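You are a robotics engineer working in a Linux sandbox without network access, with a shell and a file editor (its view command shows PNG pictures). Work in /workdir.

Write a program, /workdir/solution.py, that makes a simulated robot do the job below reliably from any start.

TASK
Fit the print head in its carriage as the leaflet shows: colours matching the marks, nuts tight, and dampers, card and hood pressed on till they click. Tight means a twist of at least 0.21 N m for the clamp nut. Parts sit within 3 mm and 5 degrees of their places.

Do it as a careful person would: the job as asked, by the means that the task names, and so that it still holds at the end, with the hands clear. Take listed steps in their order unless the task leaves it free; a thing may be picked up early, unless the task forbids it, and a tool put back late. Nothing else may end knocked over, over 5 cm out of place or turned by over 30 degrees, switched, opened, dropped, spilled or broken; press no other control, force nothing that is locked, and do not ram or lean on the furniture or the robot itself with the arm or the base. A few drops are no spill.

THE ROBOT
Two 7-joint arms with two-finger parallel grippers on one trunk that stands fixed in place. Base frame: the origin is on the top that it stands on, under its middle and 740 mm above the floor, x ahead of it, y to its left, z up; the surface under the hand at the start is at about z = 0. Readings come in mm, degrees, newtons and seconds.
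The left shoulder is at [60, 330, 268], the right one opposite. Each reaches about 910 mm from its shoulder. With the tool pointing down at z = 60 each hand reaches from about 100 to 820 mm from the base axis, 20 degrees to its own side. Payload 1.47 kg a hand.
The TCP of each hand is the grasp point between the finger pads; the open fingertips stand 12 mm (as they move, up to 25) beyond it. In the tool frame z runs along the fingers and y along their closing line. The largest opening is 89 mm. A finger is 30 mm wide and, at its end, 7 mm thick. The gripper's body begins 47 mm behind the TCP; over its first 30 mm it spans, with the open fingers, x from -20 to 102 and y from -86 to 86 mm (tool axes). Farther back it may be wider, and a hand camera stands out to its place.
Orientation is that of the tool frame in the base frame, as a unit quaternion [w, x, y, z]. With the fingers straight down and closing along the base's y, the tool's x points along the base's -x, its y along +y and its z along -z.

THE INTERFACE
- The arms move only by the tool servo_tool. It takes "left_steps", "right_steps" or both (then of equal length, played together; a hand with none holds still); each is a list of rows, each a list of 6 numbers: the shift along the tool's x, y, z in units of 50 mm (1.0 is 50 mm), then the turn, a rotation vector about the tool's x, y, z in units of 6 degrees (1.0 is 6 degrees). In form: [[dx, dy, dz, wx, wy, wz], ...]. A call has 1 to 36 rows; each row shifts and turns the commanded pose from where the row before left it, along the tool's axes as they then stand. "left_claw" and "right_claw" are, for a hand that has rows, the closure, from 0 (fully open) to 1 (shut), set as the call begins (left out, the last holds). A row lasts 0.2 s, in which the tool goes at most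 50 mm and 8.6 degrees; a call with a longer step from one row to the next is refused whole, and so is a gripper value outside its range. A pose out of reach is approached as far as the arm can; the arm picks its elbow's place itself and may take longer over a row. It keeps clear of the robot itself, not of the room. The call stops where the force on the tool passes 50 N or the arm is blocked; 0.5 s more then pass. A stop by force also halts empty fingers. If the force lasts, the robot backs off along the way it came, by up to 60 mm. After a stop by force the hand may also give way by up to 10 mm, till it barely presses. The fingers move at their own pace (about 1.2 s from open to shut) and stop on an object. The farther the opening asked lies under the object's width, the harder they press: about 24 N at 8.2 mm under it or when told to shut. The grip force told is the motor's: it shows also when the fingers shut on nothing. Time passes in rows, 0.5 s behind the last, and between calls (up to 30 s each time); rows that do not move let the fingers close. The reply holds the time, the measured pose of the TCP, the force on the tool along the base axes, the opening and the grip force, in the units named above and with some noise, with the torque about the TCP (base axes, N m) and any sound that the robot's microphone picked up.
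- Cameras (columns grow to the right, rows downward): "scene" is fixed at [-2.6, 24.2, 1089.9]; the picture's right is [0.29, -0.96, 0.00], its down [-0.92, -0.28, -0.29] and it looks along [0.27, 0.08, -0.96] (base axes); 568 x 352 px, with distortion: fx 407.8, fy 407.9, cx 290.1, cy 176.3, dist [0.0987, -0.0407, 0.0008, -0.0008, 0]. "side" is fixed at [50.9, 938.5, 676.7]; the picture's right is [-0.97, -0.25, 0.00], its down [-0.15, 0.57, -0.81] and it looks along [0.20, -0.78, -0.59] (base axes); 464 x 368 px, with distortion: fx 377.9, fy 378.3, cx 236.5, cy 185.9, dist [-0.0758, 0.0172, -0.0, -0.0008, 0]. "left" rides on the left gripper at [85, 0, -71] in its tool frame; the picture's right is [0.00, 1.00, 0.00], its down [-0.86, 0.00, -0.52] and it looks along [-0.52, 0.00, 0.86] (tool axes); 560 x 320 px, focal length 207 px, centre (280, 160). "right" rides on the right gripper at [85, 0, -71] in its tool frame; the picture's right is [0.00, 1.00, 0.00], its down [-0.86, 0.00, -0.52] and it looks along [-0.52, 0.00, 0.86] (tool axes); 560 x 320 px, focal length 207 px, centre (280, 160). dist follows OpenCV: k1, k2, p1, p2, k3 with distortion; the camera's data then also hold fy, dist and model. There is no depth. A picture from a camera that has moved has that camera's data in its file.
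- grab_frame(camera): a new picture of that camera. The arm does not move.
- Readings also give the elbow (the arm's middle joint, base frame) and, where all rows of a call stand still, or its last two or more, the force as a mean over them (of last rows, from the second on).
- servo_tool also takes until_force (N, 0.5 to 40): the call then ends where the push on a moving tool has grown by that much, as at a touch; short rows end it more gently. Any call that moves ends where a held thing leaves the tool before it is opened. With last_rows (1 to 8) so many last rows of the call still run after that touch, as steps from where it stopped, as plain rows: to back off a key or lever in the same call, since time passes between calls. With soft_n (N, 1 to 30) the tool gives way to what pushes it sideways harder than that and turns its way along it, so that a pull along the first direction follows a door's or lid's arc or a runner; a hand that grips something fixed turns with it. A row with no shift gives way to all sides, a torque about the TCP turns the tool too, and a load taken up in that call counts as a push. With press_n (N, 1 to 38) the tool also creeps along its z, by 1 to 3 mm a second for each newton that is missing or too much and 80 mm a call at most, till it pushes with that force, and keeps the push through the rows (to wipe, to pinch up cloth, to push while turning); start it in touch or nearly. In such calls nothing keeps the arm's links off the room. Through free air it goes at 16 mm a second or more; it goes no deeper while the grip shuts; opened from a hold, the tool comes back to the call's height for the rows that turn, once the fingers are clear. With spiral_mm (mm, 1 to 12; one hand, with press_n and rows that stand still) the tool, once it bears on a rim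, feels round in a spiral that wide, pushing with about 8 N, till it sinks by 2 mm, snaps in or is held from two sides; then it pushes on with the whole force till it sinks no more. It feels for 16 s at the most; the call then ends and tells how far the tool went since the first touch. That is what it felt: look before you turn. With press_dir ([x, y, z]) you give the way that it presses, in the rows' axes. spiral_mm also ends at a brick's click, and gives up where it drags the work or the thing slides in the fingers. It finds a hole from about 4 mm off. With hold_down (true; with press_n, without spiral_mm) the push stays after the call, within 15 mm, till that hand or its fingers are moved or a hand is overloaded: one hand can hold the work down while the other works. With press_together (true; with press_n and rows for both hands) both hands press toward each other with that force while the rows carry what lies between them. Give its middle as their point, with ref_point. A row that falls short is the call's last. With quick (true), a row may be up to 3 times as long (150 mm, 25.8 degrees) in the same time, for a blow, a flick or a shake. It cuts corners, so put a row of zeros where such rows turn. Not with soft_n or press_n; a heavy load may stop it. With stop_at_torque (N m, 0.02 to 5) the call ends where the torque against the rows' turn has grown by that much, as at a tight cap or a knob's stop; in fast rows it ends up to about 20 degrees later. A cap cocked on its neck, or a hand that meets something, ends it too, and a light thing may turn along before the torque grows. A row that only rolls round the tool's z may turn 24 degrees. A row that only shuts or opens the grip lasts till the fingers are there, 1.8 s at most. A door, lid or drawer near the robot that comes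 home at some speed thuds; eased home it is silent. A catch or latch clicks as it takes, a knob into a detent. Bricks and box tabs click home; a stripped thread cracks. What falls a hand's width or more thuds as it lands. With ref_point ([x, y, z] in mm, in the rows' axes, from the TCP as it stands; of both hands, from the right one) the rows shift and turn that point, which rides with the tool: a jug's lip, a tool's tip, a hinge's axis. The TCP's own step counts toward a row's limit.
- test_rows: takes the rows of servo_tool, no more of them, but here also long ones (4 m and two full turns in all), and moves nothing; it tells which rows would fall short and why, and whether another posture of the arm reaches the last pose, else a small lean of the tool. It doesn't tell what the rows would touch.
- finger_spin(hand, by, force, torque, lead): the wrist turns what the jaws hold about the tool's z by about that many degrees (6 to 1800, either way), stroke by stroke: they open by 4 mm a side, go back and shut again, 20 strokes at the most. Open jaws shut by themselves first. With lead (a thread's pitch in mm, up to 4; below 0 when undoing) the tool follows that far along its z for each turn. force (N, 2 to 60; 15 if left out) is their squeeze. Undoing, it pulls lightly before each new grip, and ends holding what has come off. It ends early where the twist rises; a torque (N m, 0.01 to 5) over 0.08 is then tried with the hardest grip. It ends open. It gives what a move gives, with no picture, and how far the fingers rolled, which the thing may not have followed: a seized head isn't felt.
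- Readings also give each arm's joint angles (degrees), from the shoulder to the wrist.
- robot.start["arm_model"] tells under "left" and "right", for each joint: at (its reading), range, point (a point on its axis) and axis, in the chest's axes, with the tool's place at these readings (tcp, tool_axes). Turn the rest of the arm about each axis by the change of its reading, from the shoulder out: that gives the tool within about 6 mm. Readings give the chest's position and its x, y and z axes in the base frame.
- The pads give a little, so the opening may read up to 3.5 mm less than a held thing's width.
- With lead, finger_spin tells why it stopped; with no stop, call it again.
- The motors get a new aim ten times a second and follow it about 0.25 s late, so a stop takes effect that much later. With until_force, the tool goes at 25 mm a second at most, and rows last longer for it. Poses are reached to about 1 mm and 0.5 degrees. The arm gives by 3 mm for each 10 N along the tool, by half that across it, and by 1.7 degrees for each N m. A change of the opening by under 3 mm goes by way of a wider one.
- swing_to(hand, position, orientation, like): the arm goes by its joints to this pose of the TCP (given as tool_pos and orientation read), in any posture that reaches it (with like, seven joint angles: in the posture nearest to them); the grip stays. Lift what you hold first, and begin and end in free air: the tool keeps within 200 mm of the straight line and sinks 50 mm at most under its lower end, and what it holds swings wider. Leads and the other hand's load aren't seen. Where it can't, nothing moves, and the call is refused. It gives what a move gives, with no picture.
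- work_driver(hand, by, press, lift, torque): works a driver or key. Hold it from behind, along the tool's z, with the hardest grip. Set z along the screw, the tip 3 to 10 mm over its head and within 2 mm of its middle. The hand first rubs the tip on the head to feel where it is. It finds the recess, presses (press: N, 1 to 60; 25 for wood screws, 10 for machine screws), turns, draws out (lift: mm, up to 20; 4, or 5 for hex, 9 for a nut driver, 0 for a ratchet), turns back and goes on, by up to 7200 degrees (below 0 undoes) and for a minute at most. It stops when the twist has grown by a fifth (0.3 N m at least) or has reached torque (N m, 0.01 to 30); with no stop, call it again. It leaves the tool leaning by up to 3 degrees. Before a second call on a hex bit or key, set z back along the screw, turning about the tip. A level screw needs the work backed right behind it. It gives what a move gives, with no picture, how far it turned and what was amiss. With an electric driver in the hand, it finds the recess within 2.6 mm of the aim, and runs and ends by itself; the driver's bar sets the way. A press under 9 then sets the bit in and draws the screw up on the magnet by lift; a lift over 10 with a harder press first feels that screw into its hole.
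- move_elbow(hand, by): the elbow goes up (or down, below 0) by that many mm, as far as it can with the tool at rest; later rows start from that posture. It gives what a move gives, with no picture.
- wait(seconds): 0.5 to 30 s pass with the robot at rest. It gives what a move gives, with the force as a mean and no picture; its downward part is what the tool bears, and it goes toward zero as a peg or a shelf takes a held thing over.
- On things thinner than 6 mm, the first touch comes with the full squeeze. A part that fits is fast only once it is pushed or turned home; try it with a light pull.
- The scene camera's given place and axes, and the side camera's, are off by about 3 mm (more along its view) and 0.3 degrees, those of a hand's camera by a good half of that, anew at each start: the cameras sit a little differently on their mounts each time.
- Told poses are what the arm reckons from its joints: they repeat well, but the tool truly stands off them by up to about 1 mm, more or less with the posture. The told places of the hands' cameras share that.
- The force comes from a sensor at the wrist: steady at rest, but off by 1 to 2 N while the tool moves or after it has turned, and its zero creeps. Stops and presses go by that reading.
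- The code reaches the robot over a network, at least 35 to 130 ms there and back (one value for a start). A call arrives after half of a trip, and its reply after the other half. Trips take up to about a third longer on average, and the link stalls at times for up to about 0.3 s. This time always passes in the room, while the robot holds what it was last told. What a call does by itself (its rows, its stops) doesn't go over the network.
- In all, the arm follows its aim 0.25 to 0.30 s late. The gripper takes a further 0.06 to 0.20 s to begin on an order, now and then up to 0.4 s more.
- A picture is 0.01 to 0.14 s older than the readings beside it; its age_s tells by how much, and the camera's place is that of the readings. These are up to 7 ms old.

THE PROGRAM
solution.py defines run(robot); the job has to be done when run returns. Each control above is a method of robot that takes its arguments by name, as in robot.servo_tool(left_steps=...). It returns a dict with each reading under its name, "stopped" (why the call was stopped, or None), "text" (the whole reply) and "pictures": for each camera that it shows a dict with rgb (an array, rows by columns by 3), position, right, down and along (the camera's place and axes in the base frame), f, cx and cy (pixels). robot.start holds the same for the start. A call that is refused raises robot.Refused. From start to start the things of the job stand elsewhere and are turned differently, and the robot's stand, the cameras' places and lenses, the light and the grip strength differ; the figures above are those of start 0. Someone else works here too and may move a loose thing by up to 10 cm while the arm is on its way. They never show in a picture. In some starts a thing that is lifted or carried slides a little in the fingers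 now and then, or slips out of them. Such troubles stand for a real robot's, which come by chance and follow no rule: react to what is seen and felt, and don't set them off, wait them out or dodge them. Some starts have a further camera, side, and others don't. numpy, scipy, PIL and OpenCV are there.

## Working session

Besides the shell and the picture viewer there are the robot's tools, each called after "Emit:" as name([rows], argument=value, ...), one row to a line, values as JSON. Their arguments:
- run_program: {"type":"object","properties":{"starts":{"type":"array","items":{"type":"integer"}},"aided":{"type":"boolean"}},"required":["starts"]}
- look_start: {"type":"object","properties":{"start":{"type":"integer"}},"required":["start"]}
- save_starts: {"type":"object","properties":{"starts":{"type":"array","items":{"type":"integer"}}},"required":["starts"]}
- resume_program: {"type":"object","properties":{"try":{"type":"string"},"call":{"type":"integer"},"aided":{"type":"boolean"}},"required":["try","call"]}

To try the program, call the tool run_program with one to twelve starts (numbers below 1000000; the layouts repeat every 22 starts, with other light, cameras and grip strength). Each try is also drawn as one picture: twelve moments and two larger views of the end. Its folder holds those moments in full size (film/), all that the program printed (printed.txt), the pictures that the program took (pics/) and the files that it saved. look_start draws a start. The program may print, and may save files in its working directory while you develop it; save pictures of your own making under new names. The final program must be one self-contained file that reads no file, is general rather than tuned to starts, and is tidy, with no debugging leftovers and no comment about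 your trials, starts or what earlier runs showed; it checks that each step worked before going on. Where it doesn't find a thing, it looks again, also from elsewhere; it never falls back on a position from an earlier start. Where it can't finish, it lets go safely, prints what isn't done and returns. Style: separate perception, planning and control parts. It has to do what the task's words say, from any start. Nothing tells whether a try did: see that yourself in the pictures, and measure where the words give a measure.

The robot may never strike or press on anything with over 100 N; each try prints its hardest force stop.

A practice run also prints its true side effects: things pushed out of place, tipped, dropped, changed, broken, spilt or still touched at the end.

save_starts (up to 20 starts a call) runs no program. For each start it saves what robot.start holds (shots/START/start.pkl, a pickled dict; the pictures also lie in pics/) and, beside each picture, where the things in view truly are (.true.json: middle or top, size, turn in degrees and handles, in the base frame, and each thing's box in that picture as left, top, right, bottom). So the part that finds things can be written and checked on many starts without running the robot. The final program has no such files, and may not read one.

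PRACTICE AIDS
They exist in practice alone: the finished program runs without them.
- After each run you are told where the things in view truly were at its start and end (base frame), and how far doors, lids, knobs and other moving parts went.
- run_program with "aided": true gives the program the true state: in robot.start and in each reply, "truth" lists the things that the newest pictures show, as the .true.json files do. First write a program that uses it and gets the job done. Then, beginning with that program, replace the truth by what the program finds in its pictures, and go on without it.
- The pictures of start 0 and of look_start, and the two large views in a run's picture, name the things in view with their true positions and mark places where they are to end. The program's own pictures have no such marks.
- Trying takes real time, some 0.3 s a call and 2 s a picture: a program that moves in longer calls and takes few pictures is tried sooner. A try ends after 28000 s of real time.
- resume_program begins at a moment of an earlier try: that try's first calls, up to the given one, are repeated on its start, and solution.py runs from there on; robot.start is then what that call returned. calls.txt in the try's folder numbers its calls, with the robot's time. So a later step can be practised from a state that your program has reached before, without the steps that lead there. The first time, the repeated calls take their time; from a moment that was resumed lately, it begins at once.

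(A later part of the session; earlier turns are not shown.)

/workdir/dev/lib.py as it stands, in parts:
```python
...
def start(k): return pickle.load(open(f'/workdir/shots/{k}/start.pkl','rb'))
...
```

```bash
cd /workdir && cat src/12_things.py src/14_robot.py src/26_scene.py
```

```text
INKS = ("black", "cyan", "magenta", "yellow", "white")
INK_X = {ink: 22.0 * (index - 2) for index, ink in enumerate(INKS)}
STUD_X = 85.0


def damper_shape(ink):
    return Shape([block(13.5, 29.5, 0, 35, ink), rod(7.5, 35, 39.7, "brass"), block(13.9, 17, 14, 31, "label", axis=0)])


# Every thing has its origin under its middle, on the surface that it stands on.
SHAPES = {
    "carriage": Shape([
        block(248, 128, 0, 3.5, "steel", y=15), block(208, 115, 3.5, 16, "dark", y=15.7),
        *ring((143.5, 55.3), (135.6, 47.8), 16, 25, "dark"),
        *[solid for side in (-1, 1) for solid in (
            rod(22, 16, 40, "dark", x=side * STUD_X), rod(6, 40, 55, "steel", x=side * STUD_X),
            rod(3.6, 16, 23, "brass", x=side * 14, y=58))],
        block(54.4, 18.4, 16, 16.1, "cream", y=58),
        *[block(16, 10, 16, 16.1, ink, x=INK_X[ink], y=-35) for ink in INKS[1:]]]),
    "head": Shape([
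        block(132, 44, 0, 24, "grey"),
        *[block(13.5, 28, 24, 24.1, ink, x=INK_X[ink]) for ink in INKS],
        *[rod(4.4, 24, 33, "steel", x=INK_X[ink]) for ink in INKS],
        *[block(3, 28, 24, 28, "grey", x=x) for x in (-33, -11, 11, 33)]]),
    "frame": Shape([
        *ring((132, 56), (108, 36), 0, 7.5, "red"), *ring((113.5, 41.5), (108, 36), 7.5, 12.7, "red"),
        *[block(33, 28, 0, 7.5, "red", x=side * 82.5) for side in (-1, 1)],
        *[rod(7, -0.1, 7.6, "dark", x=side * STUD_X) for side in (-1, 1)]]),
    "nut": Shape([rod(27, 8.5, 19.3, "orange"), rod(17, 0, 8.5, "brass")]),
    **{ink: damper_shape(ink) for ink in INKS},
    "card": Shape([
        block(49.4, 13.5, 0, 10.5, "green"), block(49.4, 2.4, 10.5, 29.7, "green"),
        block(49.4, 11.5, 29.7, 45.5, "green"), *[block(9, 4, 17, 26.5, "black", x=x) for x in (-15, 0, 15)]]),
    "hood": Shape([*ring((121.5, 49.5), (115.2, 43.2), 0, 7.8, "black"), block(121.3, 49.3, 7.8, 37.7, "glass")]),
    "peg board": Shape([block(220, 56, 0, 8, "slate"), *[rod(3.6, 8, 16, "slate", x=42 * k) for k in range(-2, 3)]]),
    "leaflet": Shape([
        *[block(10, 240, -1, 0, "paper", x=x, y=120) for x in (-204, -67, 67, 204)],
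        *[block(420, 9, -1, 0, "paper", y=y) for y in (5, 292)],
        *[block(60, 22, -1, 0, "print", x=x, y=y) for x in (-134, 0, 134) for y in (38, 120, 210)]]),
}
LEAFLET_LEAN = 62.0
LEAFLET_STAND = Shape([block(430, 305, -120, 2, "any", y=149)])
WALL = Shape([block(4000, 400, 0, 1500, "any", y=200)])

# The ways in which a thing may lie, as turns from upright.
UPRIGHT, UPSIDE_DOWN = [(0, 0, 0)], [(180, 0, 0)]
ON_SIDE, ON_OTHER_SIDE, ON_END, ON_OTHER_END = [(90, 0, 0)], [(-90, 0, 0)], [(0, 90, 0)], [(0, -90, 0)]

# What to look for: the paints that give a thing away, about how wide it shows, and how it may lie.
Kind = namedtuple("Kind", "paints width lies")
KINDS = {
    "carriage": Kind(["dark"], 150, UPRIGHT),
    "peg board": Kind(["slate"], 130, UPRIGHT),
    "frame": Kind(["red"], 130, UPRIGHT + UPSIDE_DOWN),
    "head": Kind(["grey", "cyan", "magenta", "yellow"], 80, UPRIGHT + ON_SIDE + ON_OTHER_SIDE),
    "hood": Kind(["glass", "black"], 80, UPRIGHT + ON_SIDE + UPSIDE_DOWN),
    "card": Kind(["green"], 40, UPRIGHT + ON_SIDE + ON_END + UPSIDE_DOWN),
    "nut": Kind(["orange"], 28, UPRIGHT + UPSIDE_DOWN + ON_SIDE + [(37.5, 0, 0)]),
    **{ink: Kind([ink], 28, UPRIGHT + ON_SIDE + ON_END) for ink in (*INKS[1:4], "black", "white")},
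}

# Where each part goes in the carriage, in the leaflet's order; how far above that it first meets its rim or pin;
# and how far above that it may still stand when it has gone in but is not yet pressed or turned home.
Seat = namedtuple("Seat", "pose entry catch")
SEATS = {
    "head": Seat(shift(z=16), 9, 2), "frame": Seat(shift(z=40), 15, 2),
    "nut 1": Seat(shift(-STUD_X, 0, 48), 7, 9), "nut 2": Seat(shift(STUD_X, 0, 48), 7, 9),
    **{ink: Seat(shift(INK_X[ink], 0, 40), 9, 5.5) for ink in INKS},
    "card": Seat(shift(0, 58, 16), 7, 4.5), "hood": Seat(shift(z=48), 5, 3.5),
}


def kind_of(name):
    return name.rstrip(" 12")


def symmetries_of(name):
    """The turns that leave a part as it is."""
    return [turn(Z * yaw) for yaw in range(0, 360, {"head": 360, "nut": 30}.get(kind_of(name), 180))]


def resting(shape, lie):
    """The pose of a shape that lies on the bench in this way, with its middle over the origin."""
    pose = turn(lie)
    return shift(*-apply(pose, shape.middle)[:2], -apply(pose, shape.points)[:, 2].min()) @ pose


def middle_of(body):
    return apply(body.pose, body.shape.middle)


def lowest_of(body):
    return apply(body.pose, body.shape.points)[:, 2].min()


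def tilt_of(pose):
    return angle_between(pose[:3, 2], Z)


# The arms, from the shoulder out: the way to each joint from the one before, and its axis.
JOINTS = (((0, 0, 0), Z), ((0, 0, 0), Y), ((0, 0, 293), Z), ((52.5, 0, 0), Y),
          ((-77.5, 0, 342.5), Z), ((0, 0, 0), Y), ((-76, 0, 246.8), Z))
# Shoulder and elbow angles that hold the hand high, from well out to close in.
FOLDS = ((-10, 108), (-35, 132), (-52, 143), (-68, 152))
WIDEST = 88.9
CAMERA_PLACE, CAMERA_AIM = np.array([85.0, 0, -71]), unit(np.array([-0.52, 0, 0.86]))


def casing(*spans):
    """A shape from solids that are given by their limits along x, y and z, and their axis if they are round."""
    return Shape([Solid(span[0:6:2], span[1:6:2], "any", span[6]) for span in spans])


ARM_FOOT = casing((-64, 64, -64, 64, -268, -235, 2), (-59, 59, -59, 59, -235, -100, 2),
                  (-100, -40, -30, 30, -260, -205, None))
ARM_LINKS = (
    casing((-47, 47, -47, 47, -110, 0, 2), (-50, 50, -62, 52, -50, 50, 1)),
    casing((-49, 49, -118, -60, -49, 49, 1), (-46, 46, -116, -60, 0, 115, None), (-44, 44, -85, 44, 75, 185, None)),
    casing((-44, 44, -44, 44, -110, -40, 2), (-30, 95, -44, 62, -70, 42, None)),
    casing((-85, 44, 52, 108, -44, 100, None), (-119, -30, -42, 90, 55, 175, None)),
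    casing((-42, 42, -42, 42, -175, -100, 2), (-36, 36, 0, 85, -130, -60, None), (-38, 38, 40, 92, -70, 38, None)),
    casing((-40, 40, -44, 44, -40, 40, 1), (-116, -10, -41, 41, -40, 62, None)))
# The camera pole between the arms: its foot and its mast.
POLE = (
    Body(Shape([rod(104, 0, 80, "any"), block(196, 60, 72, 118, "any", x=-16)]), np.eye(4)),
    Body(Shape([rod(40, 0, 220, "any"), rod(48, 220, 700, "any"), block(130, 130, 680, 830, "any", x=25)]),
         shift(z=100) @ turn(Y * -14.6)))


def fingertip(opening):
    """How far the fingertips stand beyond the TCP."""
    return np.sqrt(55 ** 2 - ((opening - 17.9) / 2) ** 2) - 30


@functools.lru_cache(maxsize=None)
def fingers_shape(opening):
    tip = fingertip(opening)
    return Shape([block(width, thickness, tip - top, tip - bottom, "any", y=side * (opening + thickness) / 2)
                  for width, thickness, bottom, top in ((30, 7, 0, 12), (31, 13, 12, 38), (31, 28, 38, 57))
                  for side in (-1, 1)])


@functools.lru_cache(maxsize=None)
def palm_shape(opening):
    tip = fingertip(opening)
    return Shape([
        block(30, min(opening + 100, 174), tip - 95, tip - 57, "any"), block(56, 106, -85, -45, "any"),
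        block(76, 106, -186, -85, "any"), block(26, 50, -122, -81, "any", x=-47),
        block(36, 28, -102, -65, "any", x=93), block(44, 10, -130, -88, "any", x=58)])


def hand_bodies(tool, opening):
    return [Body(fingers_shape(round(opening)), tool), Body(palm_shape(round(opening)), tool)]


class Linkage:
    """The kinematics of one arm."""

    def __init__(self, model, chest):
        self.shoulder = np.add(model["point"][0], chest)
        self.foot = Body(ARM_FOOT, shift(*self.shoulder))
        self.signs = np.array([round(model["axis"][0][2]) if axis is Z else 1 for _, axis in JOINTS])
        self.limits = np.array(model["range"], float).T
        self.limits[0, 5] = 5  # The wrist stays bent one way: stretched out, it loses an axis.

    def frames(self, posture):
        """The frames of the six links and that of the tool."""
        frames = [shift(*self.shoulder)]
        for (way, axis), angle in zip(JOINTS, self.signs * posture + [0, 0, 0, 0, 0, 0, 180]):
            step = turn(axis * angle)
            step[:3, 3] = way
            frames.append(frames[-1] @ step)
        return frames[1:]

    def tool(self, posture):
        return self.frames(posture)[-1]

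    def heading(self, posture):
        return min(max(heading_of(place_of(self.frames(posture)[4]) - self.shoulder), -170), 170)

    def drawn_up(self, heading, fold, roll):
        return np.array([self.signs[0] * heading, fold[0], 0, fold[1], 0, 180 - sum(fold), roll], float)

    def bodies(self, posture, opening):
        """Foot, six links, fingers and palm. The right arm is the mirror image of the left."""
        frames, mirror = self.frames(posture), np.diag([1.0, -self.signs[0], 1, 1])
        links = [Body(link, frame @ mirror) for link, frame in zip(ARM_LINKS, frames)]
        return [self.foot, *links, *hand_bodies(frames[-1], opening)]

    def postures(self, tool):
        """The postures that give this tool pose, the easiest first, and how awkward each is."""
        def turns(axis, angles):
            return Rotation.from_rotvec(np.outer(angles, axis)).as_matrix()

        upper, fore = np.add(JOINTS[2][0], JOINTS[3][0]), np.array(JOINTS[4][0])
        roll = np.tile(np.radians(np.arange(-172, 173, 4.0)), 2)
        branch = np.repeat([1, -1], len(roll) // 2)
        axes = tool[:3, :3] @ turns(Z, np.pi - roll)
        wrist = place_of(tool) - self.shoulder - axes @ JOINTS[6][0]
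        stretch = ((wrist ** 2).sum(1) - upper @ upper - fore @ fore) / (2 * norm(upper) * norm(fore))
        elbow = np.arccos(np.clip(stretch, -1, 1)) + math.radians(angle_between(upper, fore))
        seen_by_forearm = turns(Y, -elbow) @ upper + fore
        x, y, z = np.einsum("nij,ni->jn", axes, wrist)
        share = seen_by_forearm[:, 2] / np.hypot(x, z)
        bend = np.arctan2(-x, z) + branch * np.arccos(np.clip(share, -1, 1))
        side = np.sign(seen_by_forearm[:, 0])
        twist = np.arctan2(-y * side, (x * np.cos(bend) + z * np.sin(bend)) * side)
        arm = axes @ turns(Y, -bend) @ turns(Z, -twist) @ turns(Y, -elbow)
        lean = np.where(arm[:, 2, 0] > 0, -1, 1)
        angles = np.column_stack([
            np.arctan2(lean * arm[:, 1, 2], lean * arm[:, 0, 2]), lean * np.arccos(np.clip(arm[:, 2, 2], -1, 1)),
            np.arctan2(lean * arm[:, 2, 1], -lean * arm[:, 2, 0]), elbow, twist, bend, roll])
        postures = wrap(np.degrees(angles) - [0, 0, 0, 90, 0, 0, 0]) + [0, 0, 0, 90, 0, 0, 0]
        postures *= self.signs
        room = np.minimum(postures - self.limits[0], self.limits[1] - postures).min(1)
        awkward = (np.abs(postures[:, 2]) / 60 + 3 * np.abs(arm[:, 2, 1]) + np.abs(postures[:, 4]) / 60
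                   + np.maximum(20 - room, 0) / 8 + np.maximum(stretch - 0.85, 0) * 20)
        order = np.flatnonzero((np.abs(stretch) < 0.985) & (np.abs(share) < 1) & (room > 3) & (arm[:, 2, 2] > -0.1))
        order = order[np.argsort(awkward[order])]
        return postures[order], awkward[order]


class Scene:
    """What is known of the things on the bench."""

    def __init__(self):
        self.things, self.fitted, self.troublesome = {}, set(), set()
        self.last_places, self.drops = {}, {}  # Where things were before they were lost; where they left the fingers.
        self.bench = self.footing = None

    def lose(self, name, place):
        """Forgets a thing that was last known to be here."""
        del self.things[name]
        self.last_places[name] = place

    def bodies(self, *without):
        return [body for name, body in self.things.items() if name not in without]

    @property
    def carriage(self):
        return self.things["carriage"].pose

    def seat(self, name):
        return self.carriage @ SEATS[name].pose

    @property
    def wall(self):
        """Everything behind the leaflet counts as wall."""
        if "leaflet" not in self.things:
            return Body(WALL, shift(z=-2000))
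        foot = apply(inverse(self.carriage), place_of(self.things["leaflet"].pose))
        return Body(WALL, self.carriage @ shift(y=foot[1] + 205))

    def loose(self):
        return [name for name in self.things if name in SEATS and name not in self.fitted]

    def open_catches(self):
        """The fitted parts that are held by a catch and can be got at."""
        return self.fitted & ({"card", "hood"} if "hood" in self.fitted else {"card", *INKS})

    def neighbours(self, name, reach):
        """The loose parts within this gap of a thing, the nearest first."""
        around = Boxes([self.things[name]])
        gaps = {each: around.gap(Boxes([self.things[each]]), reach) for each in self.loose() if each != name}
        return sorted((each for each in gaps if gaps[each] < reach), key=gaps.get)

    def misfit(self, name, pose):
        """How far a part at this pose is beside its seat, above it, and turned from it."""
        offset = inverse(self.seat(name)) @ pose
        turned = min(norm(turn_of(offset @ symmetry)) for symmetry in symmetries_of(name))
        return norm(offset[:2, 3]), offset[2, 3], tilt_of(offset) if kind_of(name) == "nut" else turned

    def on_seat(self, name):
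        """Whether a part has found its seat, though it may not be home yet."""
        beside, above, turned = self.misfit(name, self.things[name].pose)
        return beside < 2.5 and above < SEATS[name].catch + 1 and turned < 6

    def note_footing(self, feet):
        """The bench surely reaches as far as these feet and the things that stand on it now."""
        points = np.vstack([apply(pose, shape.points) for shape, pose in [*feet, *self.bodies()]])
        points = apply(inverse(self.carriage), points[np.abs(points[:, 2]) < 5])
        self.footing = [(column.min(), column.max()) for column in points.T[:2]]

    def grid(self, area, margin, cell):
        """Places over an area that is given by its limits along the carriage's x and y."""
        xs, ys = (np.add(limits, (margin, -margin)) for limits in area)
        return grid_of(self.carriage, xs, ys, 0, cell)
```

```bash
cd /workdir && cat dev/slip.py dev/trace.py dev/dplan.py dev/mk.sh dev/par.sh dev/ed.py dev/t3.py dev/fake.py
```

```text
# ---- practice only: the fingers let parts fall, to exercise the recovery ----
_R=[None]; _DONE=set(); _bring=Carry.bring; _TRUTH=[]
_TN={'head':'print head','frame':'clamp frame','nut':'clamp nut','card':'driver card','hood':'damper hood'}
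SHARE={'head':.6,'frame':.6,'nut':.5,'card':.6,'hood':.8,'black':.5,'white':.5}
def _slip(s,visit,lift=LIFT):
    _R[0]=R=_R[0] or np.random.default_rng(SALT+int(s.arm.rig.robot.start['pictures']['scene']['rgb'].sum()))
    _bring(s,visit,lift)
    if s.name in _DONE or visit is not s.plan.put or s.scene.misfit(s.name,s.plan.target)[0]>1: return
    _DONE.add(s.name)
    if R.random()>SHARE.get(kind_of(s.name),.25): return
    back=unit((place_of(s.origin)-place_of(s.plan.target))*(1,1,0)); off=back*R.uniform(0,70)+np.r_[R.normal(0,12,2),R.uniform(5,15)]
    m=middle_of(s.body); s.arm.glide(shift(*off)@about(m,turn(Z*R.normal(0,12))@turn(s.body.pose[:3,0]*R.normal(0,9)))@s.arm.aim,step=10)
    s.arm.open_to(s.plan.grasp.width+14); s.arm.open_to(0); print('DROP',s.name)
    raise Mishap('let fall')
Carry.bring=_slip
_call=Rig.call
def _c(s,control,**k):
    r=_call(s,control,**k)
    if control=='grab_frame':
        t=r.get('truth') or []; _TRUTH.append(t.get('things',[]) if isinstance(t,dict) else t)
    return r
Rig.call=_c
_ee=Eyes.examine
def _e(s,name,views):
    r=_ee(s,name,views)
    if name in s.scene.troublesome:
        with contextlib.suppress(Exception): _say('TRUE',name,_f(s.scene.things.get(name)),*{f"{_v(t['centre'],0)}y{t['yaw']:.0f}t{t['tilt']}" for T in _TRUTH[-2:] for t in T if t['name']==_TN.get(kind_of(name),name+' damper')})
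    return r
Eyes.examine=_e
_wrap(globals(),'find_fallen'); judged=judged.__closure__[[type(c.cell_contents).__name__ for c in judged.__closure__].index('function')].cell_contents
SALT=1; ATTEMPTS=8


# ---- development tracing (not part of the final program) ----
import pickle as _pk, time as _tm, traceback as _tb, io as _io
np.set_printoptions(precision=1,suppress=True,linewidth=200)
def yaw_of(p): return heading_of(p[:,0])
_LOG=[]; _DEPTH=[0]; _ECHO=[False]
def _say(*a):
    s=' '*_DEPTH[0]+' '.join(str(x) for x in a); _LOG.append(s)
    if _ECHO[0]: print(s)
def _v(a,n=1): return '('+','.join(f'{x:.{n}f}' for x in np.ravel(a))+')'
def _f(x):
    if isinstance(x,Finding): return f'{_f(x.body)} L{x.likeness:.2f} S{x.support:.2f} M{merit_of(x):.2f}'
    if isinstance(x,Body): return f'{_v(middle_of(x))}y{yaw_of(x.pose):.1f}t{tilt_of(x.pose):.1f}'
    if isinstance(x,Plan): return f'plan[{x.name} {x.arm.name} c{x.cost:.1f} lean{lean_of(x.pick.tool):.0f}/{lean_of(x.put.tool):.0f} g{_v(place_of(x.grasp.pose))} op{x.pick.opening:.0f}/{x.put.opening:.0f}]'
    if isinstance(x,np.ndarray): return _v(place_of(x))+_v(turn_of(turn(Z*-round(yaw_of(x)/90)*90)@x@(turn(X*180) if x[2,2]<0 else np.eye(4)))) if x.shape==(4,4) else _v(x) if x.size<8 else '~'
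    if isinstance(x,Arm): return x.name
    if type(x) is tuple: return ' '.join(_f(e) for e in x)
    return str(x) if x is None or isinstance(x,(str,bool,np.bool_)) else f'{x:.2f}' if isinstance(x,(int,float,np.floating)) else ''
def _wrap(owner,name,enter=False,args=True):
    fn=owner.get(name) if isinstance(owner,dict) else getattr(owner,name,None)
    if fn is None: return
    def w(*a,**k):
        head=name+' '+(' '.join(_f(x) for x in a if isinstance(x,str)) if args else ''); t=_tm.process_time()
        if enter: _say('>',head); _DEPTH[0]+=1
        try: r=fn(*a,**k)
        except Exception as e:
            if not getattr(e,'_told',0): e._told=1; _say('!!',name,type(e).__name__,e)
            raise
        finally: _DEPTH[0]-=enter
        t=_tm.process_time()-t
        if not enter or r is not None: _say('=',head,_f(r),f'[{t:.0f}s]' if t>2 else '')
        return r
    owner.__setitem__(name,w) if isinstance(owner,dict) else setattr(owner,name,w)
for _n in 'survey search locate advance secure'.split(): _wrap(Job,_n,True)
for _n in 'take set_down insert finish'.split(): _wrap(Carry,_n,True)
for _n in 'line_up tighten click_home bring'.split(): _wrap(Carry,_n)
for _n in 'next_move'.split(): _wrap(Planner,_n)
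for _n in 'carriage_in follow slid sits'.split(): _wrap(Eyes,_n)
_mv=Carry.move
def _move(s,*a,**k):
    r=_mv(s,*a,**k); _LOG[-1]+=f' H={s.height:.1f} held{_f(s.held)}'; return r
Carry.move=_move
_tr=Pilot.travel
def _travel(s,*a,**k):
    try: _tr(s,*a,**k)
    except Mishap as e: e._told=1; _say('!! travel',e); raise
Pilot.travel=_travel
for _n in 'find_anywhere examine judged calibrate'.split(): _wrap(globals(),_n)
class _Rec:
    def __init__(s,robot): s.r=robot; s.start=robot.start; s.Refused=robot.Refused; s.calls=[]
    def __getattr__(s,name):
        def call(**k):
            n=len(s.calls)+1
            try: r=getattr(s.r,name)(**k)
            except s.Refused as e: s.calls.append((name,k,str(e))); _say(f'#{n}',name,'REFUSED',e); raise
            s.calls.append((name,k,r)); h=k.get('hand') or ('left' if 'left_steps' in k else 'right')
            if name=='wait' and 'sound' not in r['text']: pass
            elif name=='grab_frame': _say(f'#{n} pic',k['camera'])
            elif name=='test_rows': 'every row' in r['text'] or _say(f'#{n} test',r['text'][:200])
            else:
                ex=[l.replace('the force on the tool changed by as much as was asked','TOUCH').replace("; the commanded pose now lies on the row's line, as far along as the tool got",'').replace('the commanded pose is now the measured one','cm') for l in r['text'].split('\n') if l and not l.startswith(('left_','right_','chest','clock','left joints','right joints'))]
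                o={a:round(b,2) for a,b in k.items() if isinstance(b,(int,float))}
                _say(f"#{n} {name[:5]} {h[0]} {o or ''} t{r['clock']:.0f} p{_v(r[h+'_tool_pos'])} F{_v(r[h+'_ft_force'])} op{r[h+'_opening']}",('q'+_v(r[h+'_joint angles'],0)+(' OFF'+_v(k['like'],0) if np.abs(np.subtract(k['like'],r[h+'_joint angles'])).max()>8 else '')) if name=='swing_to' else '',*ex)
            return r
        return call
_run=run
def run(robot):
    rec=_Rec(robot); t=_tm.time()
    try: _run(rec)
    except BaseException as e:
        _say(_tb.format_exc()); print('EXC',repr(e)[:150])
    print('heard','|'.join(r['heard'] for _,_,r in rec.calls if isinstance(r,dict) and r.get('heard')))
    print('mishaps',sum('!!' in l for l in _LOG),'real',round(_tm.time()-t),'cpu',round(_tm.process_time()))
    open('trace.txt','w').write('\n'.join(_LOG)+'\n'); _pk.dump((robot.start,rec.calls),open('rec.pkl','wb'))
# planner on dropped parts, with perfect eyes.  usage: dplan.py part/parts [seeds]
exec(open('/workdir/dev/t3.py').read().split("if __name")[0])
CASES=pickle.load(open('/workdir/dev/drops.pkl','rb'))
def dscene(c):
    sc,arms=mock(c['k']); sc.note_footing([a.linkage.foot for a in arms]); s=case_scene(c); s.footing=sc.footing; n=c['name']; s.things[n]=rolled_level(s.things[n]) if n[:3]=='nut' else s.things[n]; return s,arms
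def dplanner(c):
    sc,arms=dscene(c); P=Planner(sc,arms); m=middle_of(sc.things[c['name']])
    busy=min(arms,key=lambda a:abs(norm((a.linkage.shoulder-m)[:2])-380)); o=P.other(busy); o.posture=P.parkings(o,[m,place_of(sc.carriage)])[0]; return sc,P,busy
def chosen():
    i,n=map(int,sys.argv[1].split('/')); a=sys.argv[2:]
    return [c for c in CASES if not a or str(c['seed']) in a or kind_of(c['name']) in a][i::n]
def where(c):
    sc=case_scene(c); b=sc.things[c['name']]; return f"{c['seed']} k{c['k']} {c['name']} {apply(inverse(sc.carriage),middle_of(b)).round().astype(int).tolist()} up{b.pose[2,:3].round(1).tolist()}"
if __name__=='__main__':
  for c in chosen():
    sc,P,busy=dplanner(c); n=c['name']; out=[]; t=time.process_time()
    for i in range(5):
        p=P.next_move(n,busy)
        if p is None: out.append('FAIL'); break
        busy=p.arm; P.other(busy).posture=p.parking; busy.posture=p.put.posture; b=levelled(Body(sc.things[p.name].shape,p.target)); sc.things[p.name]=b if p.target[2,2]>.99 else Body(b.shape,shift(z=-lowest_of(b))@b.pose); out.append(f'{p.name[:2]}{p.cost:.0f}/{tilt_of(p.target):.0f}')
        if sc.on_seat(n): break
    else: out.append('FAIL-loop')
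    print(where(c),*out,f'{time.process_time()-t:.0f}s',flush=True)
cd /workdir; cat src/*.py > /tmp/final.py; cat /tmp/final.py "$@" > solution.py; python3 -m py_compile solution.py && wc -l solution.py
cd /workdir; export OMP_NUM_THREADS=1 OPENBLAS_NUM_THREADS=1; s=$1; o=$2; shift; shift
(python3 dev/$s.py 0/2 "$@" > /tmp/p1.txt 2>&1 & python3 dev/$s.py 1/2 "$@" > /tmp/p2.txt 2>&1; wait); cat /tmp/p1.txt /tmp/p2.txt | sort -n > $o
def sub(f,a,b):
    p='/workdir/src/'+[x for x in __import__('os').listdir('/workdir/src') if x.startswith(f)][0] if f[0].isdigit() else f
    s=open(p).read(); assert s.count(a)==1,(f,s.count(a),a[:60]); open(p,'w').write(s.replace(a,b))
def span(f,a,z,b):
    """replace from the start of a up to (not including) z; z None = end"""
    p='/workdir/src/'+[x for x in __import__('os').listdir('/workdir/src') if x.startswith(f)][0] if f[0].isdigit() else f
    s=open(p).read(); assert s.count(a)==1,(f,s.count(a),a[:60]); i=s.index(a); j=len(s) if z is None else s.index(z,i+1); open(p,'w').write(s[:i]+b+s[j:])
exec(open('/workdir/dev/lib.py').read()); load_src('39')
class A: pass
def mock(k):
    s=start(k); T=truth_of(k); sc=Scene(); K=linkages(s); arms=[]
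    for h in K: a=A(); a.name=h; a.linkage=K[h]; a.posture=np.array(s[h+'_joint angles']); a.opening=88; arms.append(a)
    ly=T['leaflet']['yaw']
    C=flat_pose(368,-170,-45) if ly>-60 else (flat_pose(290,170,-90) if k in(12,18) else flat_pose(340,220,-90)) if ly>-110 else flat_pose(326,128 if k==11 else 198,-135)
    sc.things['carriage']=Body(SHAPES['carriage'],C); sc.bench=((-630,630),(-380,420))
    for n,t in T.items():
        if n=='leaflet': sc.things[n]=Body(LEAFLET_STAND,flat_pose(*t['centre'][:2],t['yaw'])@shift(y=-91)@turn(X*62)); continue
        sh=SHAPES[kind_of(n)]; lie=(0,0,0); yaw=t['yaw']
        if t['tilt']>45: lie=(0,90,0) if t['foot_top_z'][1]<27 else (90,0,0)
        elif n in INKS and t['size'][0]>t['size'][1]: yaw+=90
        sc.things[n]=Body(sh,flat_pose(*t['centre'][:2],yaw)@resting(sh,lie))
    return sc,arms
if __name__=='__main__':
  for k in map(int,sys.argv[1:]):
    sc,arms=mock(k); P=Planner(sc,arms); busy=min(arms,key=lambda a:norm(a.linkage.shoulder-place_of(sc.carriage))); out=str(k); t0=time.time()
    def go(a,q,load=None):
        global out
        S=P.space(a,load and n); r=S.route(a.posture,q,a.opening,load)
        if r is None: print("   X",k,n,a.name,a.posture.round(),S.gaps(a.posture,a.opening,load).round(),q.round(),S.gaps(q,a.opening,load).round(),P.other(a).posture[:2].round(),np.min([S.gaps(a.posture+(q-a.posture)*f,a.opening,load) for f in np.linspace(0,1,30)],0).round())
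        a.posture=q
        out+='X' if r is None else '' if len(r)==1 else str(len(r))
    def way(a,n): go(P.other(a),P.parkings(P.other(a),[middle_of(sc.things[e]) for e in (n,'carriage')])[0])
    for n in SEATS:
        for i in range(3):
            t=time.time(); p=P.next_move(n,busy); t=time.time()-t; d=p and p.name==n and sc.misfit(n,p.target)[0]<1
            if p is None: out+=f' {n}:FAIL'; break
            busy=a=p.arm; out+=f" {n[:2]}{'' if d else '>'}{a.name[0].upper()}{p.cost:.0f}"+(f'/{lean_of(p.pick.tool):.0f}/{lean_of(p.put.tool):.0f}' if not d else '')+('f' if abs(p.pick.posture[4])>80 else '')+(f'({t:.0f}s)' if t>3 else '')+':'
            way(a,n); a.opening=88; ls=P.looks(a,middle_of(sc.things[n]),200,2); out+='l'*(2-len(ls))
            for q in ls: go(a,q)
            go(P.other(a),p.parking); a.opening=p.pick.opening; go(a,p.pick.posture); a.opening=p.grasp.width; out+='.'; go(a,p.put.posture,Body(sc.things[n].shape,inverse(p.grasp.pose)))
            sc.things[p.name]=Body(sc.things[p.name].shape,p.target); d and sc.fitted.add(n)
            if d: break
    import re; print(re.sub(r' \w\w[LR][1-7]:[2.]*(?= |$)','',out),round(time.time()-t0),flush=True)
# smoke test: kinematic fake robot that renders crude pictures from the program's own models
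exec(open('/workdir/dev/t3.py').read().split("if __name__")[0]); load_src('99'); exec(open('/workdir/dev/trace.py').read())
class Fake:
    class Refused(Exception): pass
    def __init__(s,k):
        s.start=start(k); s.rd={a:b for a,b in s.start.items() if a!='pictures'}; s.sc,_=mock(k); s.K=linkages(s.start); s.T={h:toolpose(s.rd,h) for h in s.K}; s.held={}
        b=s.sc.things['leaflet']; s.sc.things['leaflet']=Body(SHAPES['leaflet'],b.pose)
    def rep(s,**k): return {**s.rd,'stopped':None,'text':'click','heard':'snap',**k}
    def put(s,h,T,like=None):
        s.T[h]=T; s.rd[h+'_tool_pos']=place_of(T).tolist(); s.rd[h+'_orientation']=np.roll(Rotation.from_matrix(T[:3,:3]).as_quat(),1).tolist()
        if like is None: ps,_=s.K[h].postures(T); like=ps[np.argmin(effort(ps,s.rd[h+'_joint angles']))]
        s.rd[h+'_joint angles']=list(like)
        if h in s.held: n,p=s.held[h]; s.sc.things[n]=Body(s.sc.things[n].shape,T@p)
    def wait(s,**k): return s.rep()
    def test_rows(s,**k): return {'text':'every row'}
    def swing_to(s,hand,position,orientation,like): s.put(hand,s.K[hand].tool(np.array(like)),like); return s.rep()
    def finger_spin(s,**k): return s.rep(**{'fingers rolled':100,'stopped':'tight','text':'rose to the torque'})
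    def servo_tool(s,**k):
        h='left' if 'left_steps' in k else 'right'; T=s.T[h]; c=k.get(h+'_claw')
        if c==1:
            n=min(s.sc.loose(),key=lambda n:norm(middle_of(s.sc.things[n])-apply(T,Z*20))); s.held[h]=(n,inverse(T)@s.sc.things[n].pose); s.rd[h+'_opening']=np.ptp(apply(s.held[h][1],s.sc.things[n].shape.points)[:,1])
        elif c is not None: s.held.pop(h,0); s.rd[h+'_opening']=(1-c)*88.9
        for r in k[h+'_steps']: T=T@nudge(np.array(r)*[50,50,50,6,6,6])
        s.put(h,T)
        if h in s.held:
            n=s.held[h][0]; a,z,_=s.sc.misfit(n,s.sc.things[n].pose); z=z if a<5 else lowest_of(s.sc.things[n])
            if z<-1: s.put(h,shift(z=-z)@T); return s.rep(stopped='touch')
        return s.rep()
    def grab_frame(s,camera):
        p=dict(s.start['pictures'][camera]); p.pop('dist',0)
        if camera in s.K:
            C=s.T[camera]@shift(85,0,-71)@turn((-24.4,-24.4,87.56)); p.update(position=C[:3,3],right=C[:3,0],down=C[:3,1],along=C[:3,2])
        v=View(p); px=np.stack(np.meshgrid(np.arange(v.size[0]),np.arange(v.size[1])),-1)
        im=v.expect(s.sc.bodies(),px.reshape(-1,2)).colour.reshape(*px.shape[:2],3)
        return {'pictures':{camera:{**p,'rgb':cv2.GaussianBlur(im*.8,None,.6).astype(np.uint8)}}}
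if __name__=='__main__':
    for k in map(int,sys.argv[1:]):
        f=Fake(k); _run(_Rec(f)); print([np.round(f.sc.misfit(n,f.sc.things[n].pose),1).tolist() for n in SEATS],time.process_time()); open('/tmp/fake.txt','w').write('\n'.join(_LOG))
```

```bash
cd /workdir && cp -r src dev/src_019 && cat dev/drops.py | head -60 && grep -n "def levelled" -A22 src/24_examine.py && python3 - <<'E'
import pickle
s=pickle.load(open('/workdir/shots/0/start.pkl','rb')); print(s['arm_model']['left']['range'])
E
```

```text
# rest poses of dropped parts, from a small physics model built of the program's own shapes
exec(open('/workdir/dev/t3.py').read().split("if __name")[0]); import mujoco
def q(T): return ' '.join(map(str,np.roll(Rotation.from_matrix(T[:3,:3]).as_quat(),1)))
def v3(a): return ' '.join(str(x/1000) for x in a)
def geoms(sh,kind):
    S=sh.solids
    if kind=='hood': S=[*ring((121.5,49.5),(115.2,43.2),0,35,'any'),block(121.5,49.5,35,37.7,'any')]
    if kind=='frame': S=S[:8]+[s._replace(low=np.add(s.low,(x,0,0)),high=np.add(s.high,(x,0,0))) for x in(-85,85) for s in ring((28,28),(8,8),0,7.5,'any')]+[block(5,28,0,7.5,'any',x=x) for x in(-68.5,68.5)]
    o=''
    for s in S:
        h=np.subtract(s.high,s.low)/2; c=np.add(s.high,s.low)/2
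        if h.min()<.2 or s.paint=='label': continue
        o+=f'<geom type="box" size="{v3(h)}" pos="{v3(c)}"/>' if s.axis is None else f'<geom type="cylinder" size="{v3(h[::2])}" pos="{v3(c)}"/>'
    return o
def drop(seed):
    R=np.random.default_rng(seed); k=int(R.integers(22)); sc,_=mock(k); names=list(SEATS); n=['head','frame','nut 1','nut 2',INKS[R.integers(5)],INKS[R.integers(5)],'card','hood'][seed%8]
    for m in names[:names.index(n)]: sc.things[m]=Body(SHAPES[kind_of(m)],sc.seat(m)); sc.fitted.add(m)
    a,b=flat_pose(*place_of(sc.things[n].pose)[:2],yaw_of(sc.things[n].pose)),sc.seat(n); f=R.uniform(.3,1) if R.random()<.5 else R.uniform(.8,1); way=place_of(b)-place_of(a)
    if seed>=320: f=R.uniform(0,.02) if R.random()<.6 else R.uniform(0,.3)
    dy=wrap(yaw_of(b)-yaw_of(a),180); T=shift(*place_of(a)+way*f+Z*LIFT)@turn(Z*(yaw_of(b)-dy*(1-f)))@turn(R.normal(0,5,3)); vel=unit(way)*R.uniform(100,300)*min(1,2*(1-f)**.5,2*f**.5)
    xml='<mujoco><option timestep="0.001" cone="elliptic"/><default><geom friction="0.6 0.005 0.0003" condim="6" solref="0.004 0.8"/></default><worldbody><geom type="plane" size="2 2 1"/>'
    for m,(sh,P) in sc.things.items():
        if m not in(n,): xml+=f'<body pos="{v3(place_of(P))}" quat="{q(P)}">{geoms(sh,m)}</body>'
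    xml+=f'<body name="x" pos="{v3(place_of(T))}" quat="{q(T)}"><freejoint/>{geoms(sc.things[n].shape,n)}</body></worldbody></mujoco>'
    M=mujoco.MjModel.from_xml_string(xml); D=mujoco.MjData(M); D.qvel[:3]=vel/1000; D.qvel[3:]=R.normal(0,1.5,3); mujoco.mj_step(M,D,2500)
    P=shift(*D.qpos[:3]*1000); P[:3,:3]=Rotation.from_quat(np.roll(D.qpos[3:],-1)).as_matrix(); sc.things[n]=Body(sc.things[n].shape,P)
    return dict(seed=seed,k=k,name=n,things={m:b.pose for m,b in sc.things.items()},fitted=sc.fitted,bench=sc.bench,last=place_of(T))
if __name__=='__main__':
    C=[drop(s) for s in range(400)]; pickle.dump(C,open('/workdir/dev/drops.pkl','wb'))
    for g in ('head','frame','nut','damper','card','hood'):
        print(g,sorted(Counter(int(round(tilt_of(c['things'][c['name']])/15)*15) for c in C if (c['name'] in INKS if g=='damper' else kind_of(c['name'])==g)).items()))
11:def levelled(body, fall=2.5):
12-    """The body with the face that is nearest to level set level, and on the bench if that is so near."""
13-    up = max([side * axis for axis in body.pose[:3, :3].T for side in (-1, 1)], key=lambda axis: axis[2])
14-    body = Body(body.shape, about(middle_of(body), turn_onto(up, Z)) @ body.pose)
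15-    return Body(body.shape, shift(z=-lowest_of(body) if lowest_of(body) < fall else 0) @ body.pose)
16-
17-
18-def rolled_level(body):
19-    """A round body, rolled about its axis so that its x is level."""
20-    x, y = body.pose[2, :2]
21-    return Body(body.shape, body.pose @ turn(Z * math.degrees(math.atan2(-x, y))))
22-
23-
24-def displacement(body, other):
25-    """How far apart two poses of a body put any point of it."""
26-    return np.linalg.norm(apply(body.pose - other.pose, body.shape.points), axis=1).max()
27-
28-
29-def rank_of(finding):
30-    """Tells poses of one thing apart: the colours count in full, and nothing sinks into the bench."""
31-    return merit_of(finding) + 0.3 * finding.likeness + min(lowest_of(finding.body) + 2, 0) / 30
32-
33-
[[-175.0, 175.0], [-116.0, 118.0], [-175.0, 175.0], [-3.0, 181.0], [-175.0, 175.0], [-95.0, 178.0], [-175.0, 175.0]]
```

```bash
cd /workdir && cat src/24_examine.py && ls runs | tail -30
```

```text
FREE = (3, 3, 3, 8, 8, 8)  # Spreads for a body that may shift and turn every way.


def judged(evidence, body, others, spreads, reaches=(5, 3, 2), axes=np.eye(4)):
    body, support = refine([each.view for each in evidence], body, others, spreads, reaches, axes)
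    return Finding(body, likeness(evidence, body), support)


def levelled(body, fall=2.5):
    """The body with the face that is nearest to level set level, and on the bench if that is so near."""
    up = max([side * axis for axis in body.pose[:3, :3].T for side in (-1, 1)], key=lambda axis: axis[2])
    body = Body(body.shape, about(middle_of(body), turn_onto(up, Z)) @ body.pose)
    return Body(body.shape, shift(z=-lowest_of(body) if lowest_of(body) < fall else 0) @ body.pose)


def rolled_level(body):
    """A round body, rolled about its axis so that its x is level."""
    x, y = body.pose[2, :2]
    return Body(body.shape, body.pose @ turn(Z * math.degrees(math.atan2(-x, y))))


def displacement(body, other):
    """How far apart two poses of a body put any point of it."""
    return np.linalg.norm(apply(body.pose - other.pose, body.shape.points), axis=1).max()


def rank_of(finding):
    """Tells poses of one thing apart: the colours count in full, and nothing sinks into the bench."""
    return merit_of(finding) + 0.3 * finding.likeness + min(lowest_of(finding.body) + 2, 0) / 30


def find_fallen(evidence, kind, place, radius, others):
    """The best finding of a thing near this place that may lie in any way on the bench and the other bodies."""
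    def best_of(groups):
        bodies = [Body(shape, best_pose(evidence, shape, poses, spreads)) for poses in groups]
        return max((judged(evidence, body, others, FREE) for body in bodies), key=rank_of)

    shape = SHAPES[kind]
    half = (shape.high - shape.low) / 2
    spreads = np.r_[3, 3, 3, 0, 0, 0, 300 / np.sqrt(half @ half - half ** 2)]
    best = best_of(np.split(tumbled(shape, place, radius, 9000, others), 6))
    turns = [about(shape.middle, turn(each)) for each in (180 * X, 180 * Y, 180 * Z, 90 * X, -90 * X)]
    return max(best, best_of(best.body.pose @ each[None] for each in turns), key=rank_of)


def examine(evidence, kind, guess, others, thoroughly):
    """The pose of a thing near this guess from close views, however it lies or leans."""
    shape, width = SHAPES[kind], KINDS[kind].width
    findings = [judged(evidence, guess, others, FREE)]
    if merit_of(findings[0]) < CERTAIN or tilt_of(findings[0].body.pose) > 5:
        bodies = []
        for lie in KINDS[kind].lies:
            rest = shift(z=max(lowest_of(guess), 0)) @ resting(shape, lie)
            guesses = scattered(rest, middle_of(guess), width / 3, 400)
            pose = best_pose(evidence, shape, guesses, (2, 2, 2, *[250 / width] * 3))
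            bodies += [Body(shape, pose @ about(shape.middle, turn(half))) for half in (0 * X, 180 * X, 180 * Z)
                       if kind == "head" or not half[2]]
        bodies.sort(key=lambda body: -sum(each.rate_exactly(body) for each in evidence)[0])
        findings += [judged(evidence, body, others, FREE) for body in bodies[:4]]
    if thoroughly:
        findings.append(find_fallen(evidence, kind, middle_of(guess), 25, others))
    best = max(findings, key=rank_of)
    level = levelled(best.body)
    flat = judged(evidence, level, others, (3, 3, 2 * (lowest_of(level) > 1), 0, 0, 6), (3, 2))
    if displacement(level, best.body) < 3.5 or merit_of(flat) > merit_of(best) - 0.02:
        best = flat
    body = Body(shape, shift(z=max(-lowest_of(best.body), 0)) @ best.body.pose)
    return best._replace(body=rolled_level(body) if kind == "nut" else body)


class Eyes:
    """Takes pictures and keeps the scene up to date with them."""

    def __init__(self, rig, scene):
        self.rig, self.scene = rig, scene
        self.mounts = {camera: np.eye(4) for camera in rig.cameras}
        self.fixed_cameras = [camera for camera in self.mounts if camera not in ("left", "right")]
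        self.phantoms = []

    def view(self, camera):
        return View(self.rig.picture(camera), camera, self.mounts[camera], self.rig.bodies())

    def overview(self):
        return [self.view(camera) for camera in self.mounts]

    def _evidence(self, views, *without):
        return [Evidence(view, self.scene.bodies(*without)) for view in views]

    def _evidence_round(self, views, name, body, margin):
        """Evidence for a window round one thing, which is quicker."""
        room = Body(Shape([block(*(body.shape.high - body.shape.low)[:2] + 2 * margin, -margin,
                                 body.shape.high[2] + margin, "any")]), body.pose)
        return [Evidence(view, self.scene.bodies(name), view.window(room)) for view in views if view.window(room)]

    def find_workplace(self, views):
        """Finds the carriage, the leaflet and the bench's edges; tells whether it did."""
        evidence = self._evidence(views, *self.scene.things)
        carriage = find_anywhere(evidence, "carriage", grid_of(np.eye(4), (-100, 850), (-800, 800), 16), [])
        if carriage is None or merit_of(carriage) < LIKELY:
            return False
        self.scene.things["carriage"] = carriage.body
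        self.find_surroundings(views)
        return True

    def find_surroundings(self, views):
        evidence = self._evidence(views, "leaflet")
        self.scene.things["leaflet"] = find_leaflet(evidence, self.scene.carriage)
        for each in evidence:
            each.add(self.scene.things["leaflet"])
        self.scene.bench = find_bench(evidence, self.scene.carriage)

    def calibrate(self, views):
        """Learns from its views of the carriage how a camera sits; a hand's camera also places the carriage."""
        camera, carriage = views[0].camera, self.scene.things["carriage"]
        if camera in self.fixed_cameras:
            self.mounts[camera], _ = calibrate(views, carriage, np.zeros(6), (3, 3, 6, 0.3, 0.3, 0.3))
        else:
            carriage = find_at(self._evidence(views, "carriage"), "carriage", middle_of(carriage), []).body
            self.mounts[camera], self.scene.things["carriage"] = calibrate(
                views, carriage, (10, 10, 0, 0, 0, 5), (2, 2, 2, 0.25, 0.25, 0.25))

    def missing(self):
        names = [name for kind in KINDS for name in ([f"{kind} 1", f"{kind} 2"] if kind == "nut" else [kind])]
        return [name for name in names if name not in self.scene.things]

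    def _find(self, name, evidence):
        """The best finding of a thing anywhere, or None. Where it has slipped from the fingers, it may lie anyhow."""
        scene, kind = self.scene, kind_of(name)
        places = raised(scene.grid(scene.bench, 25, 5.0), scene.bodies("leaflet", *scene.loose()))
        not_at = [place for each, place in self.phantoms if each == kind]
        findings = [find_anywhere(evidence, kind, places + Z * SHAPES[kind].middle[2], scene.bodies(name), not_at)]
        if name in scene.drops:
            fallen = find_fallen(evidence, kind, scene.drops[name], 55, scene.bodies(name))
            if all(norm(middle_of(fallen.body) - place) > 25 for place in not_at):
                findings.append(fallen)
        return max(filter(None, findings), key=merit_of, default=None)

    def find_missing(self, views):
        evidence = self._evidence(views) if self.missing() else []
        for name in self.missing():
            finding = self._find(name, evidence)
            if finding and merit_of(finding) > LIKELY:
                self.scene.things[name] = finding.body
                for each in evidence:
                    each.add(finding.body)

    def examine(self, name, views):
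        """Places a thing exactly from close views, or forgets it if it isn't there; tells which."""
        finding, thoroughly = Finding(self.scene.things[name], 0, 0), name in self.scene.troublesome
        for _ in range(3):
            guess = finding.body
            evidence = self._evidence_round(views, name, guess, 30)
            if evidence:
                finding = examine(evidence, kind_of(name), guess, self.scene.bodies(name), thoroughly)
            if finding.likeness <= 0 or norm(middle_of(finding.body) - middle_of(guess)) < 8:
                break
        if merit_of(finding) > LIKELY + 0.03:
            self.scene.things[name] = finding.body
        else:
            self.scene.lose(name, middle_of(self.scene.things[name]))
        return name in self.scene.things

    def review(self, name, views):
        """Examines a thing and its loose neighbours, and follows up whatever else has left its place."""
        for each in set(self.scene.loose()) - {name}:
            body = self.scene.things[each]
            if likeness(self._evidence_round(views, each, body, 5), body) < -0.2:
                finding = self._find(each, self._evidence(views, each))
                if finding and merit_of(finding) > (SURE - 0.1 if displacement(finding.body, body) < 250 else CERTAIN):
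                    self.scene.things[each] = finding.body
        for each in self.scene.neighbours(name, 60):
            body = self.scene.things[each]
            if not self.examine(each, views) and likeness(self._evidence_round(views, each, body, 5), body) > -0.2:
                self.scene.things[each] = body
        found = self.examine(name, views)
        self.find_missing(views)
        return found

    def follow(self, name, view):
        """The thing as one close view shows it, or as known if that is unclear; None if it has gone."""
        body, others = self.scene.things[name], self.scene.bodies(name)
        finding = judged(self._evidence_round([view], name, body, 10), body, others, (2, 2, 0, 0, 0, 3))
        if finding.likeness < 0.12 and merit_of(finding) < LIKELY:
            return None
        return finding.body if merit_of(finding) > LIKELY + 0.05 else body

    def just_gripped(self, name, view, held, tool):
        """Where a part is between the fingers, before it is lifted."""
        evidence, others = self._evidence_round([view], name, held, 20), self.scene.bodies(name)
        finding = judged(evidence, held, others, (1, 0.3, 0.02, 0.02, 0.02, 0.2), (4, 2), tool)
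        return finding.body if merit_of(finding) > LIKELY else held

    def slid(self, name, view, held, tool):
        """Where a held part is now if it has slid along the pads, else None. The simpler account is preferred."""
        def worth(finding):
            return finding.support + 0.4 * finding.likeness

        evidence, others = self._evidence_round([view], name, held, 35), self.scene.bodies(name)
        steady = judged(evidence, held, others, (0.1, 0.1, 0, 0, 0, 0), (2,), tool)
        sunk = max((judged(evidence, Body(held.shape, shift(z=-depth) @ held.pose), others, (0, 0.1, 2, 0, 0, 0),
                           (3, 2), tool) for depth in range(0, 28, 4)), key=worth)
        free = max((judged(evidence, start, others, (4, 0.1, 6, 0, 8, 0), (12, 8, 5, 3, 2), tool)
                    for start in (held, sunk.body)), key=worth)
        moved = free if worth(free) > worth(sunk) + 0.05 else sunk
        before, after = (view.project(apply(body.pose, body.shape.skin[0])) for body in (held, moved.body))
        plain = np.linalg.norm(after - before, axis=1).mean() > 2 and worth(moved) > worth(steady) + 0.2
        return moved.body if plain else None

    def carriage_in(self, view, name, held):
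        """The carriage's pose as this view shows it, which shares the errors of the hand's own pose."""
        others = [*self.scene.bodies(name, "carriage"), held]
        body, support = refine([view], self.scene.things["carriage"], others, (2, 2, 0.1, 0, 0, 0.3), (4, 3, 2))
        return body.pose if support > 0.25 else self.scene.carriage
016_start95
016_start98
017_start110006
017_start11001
017_start1108
017_start1355
017_start1696
017_start1987
017_start22017
017_start2721
017_start440000
017_start44019
017_start4411
017_start7340
018_start11001
018_start1696
018_start1987
018_start440000
018_start44019
018_start4411
019_start0
019_start10
019_start11
019_start12
019_start14
019_start3
019_start4
019_start5
019_start6
019_start9
```

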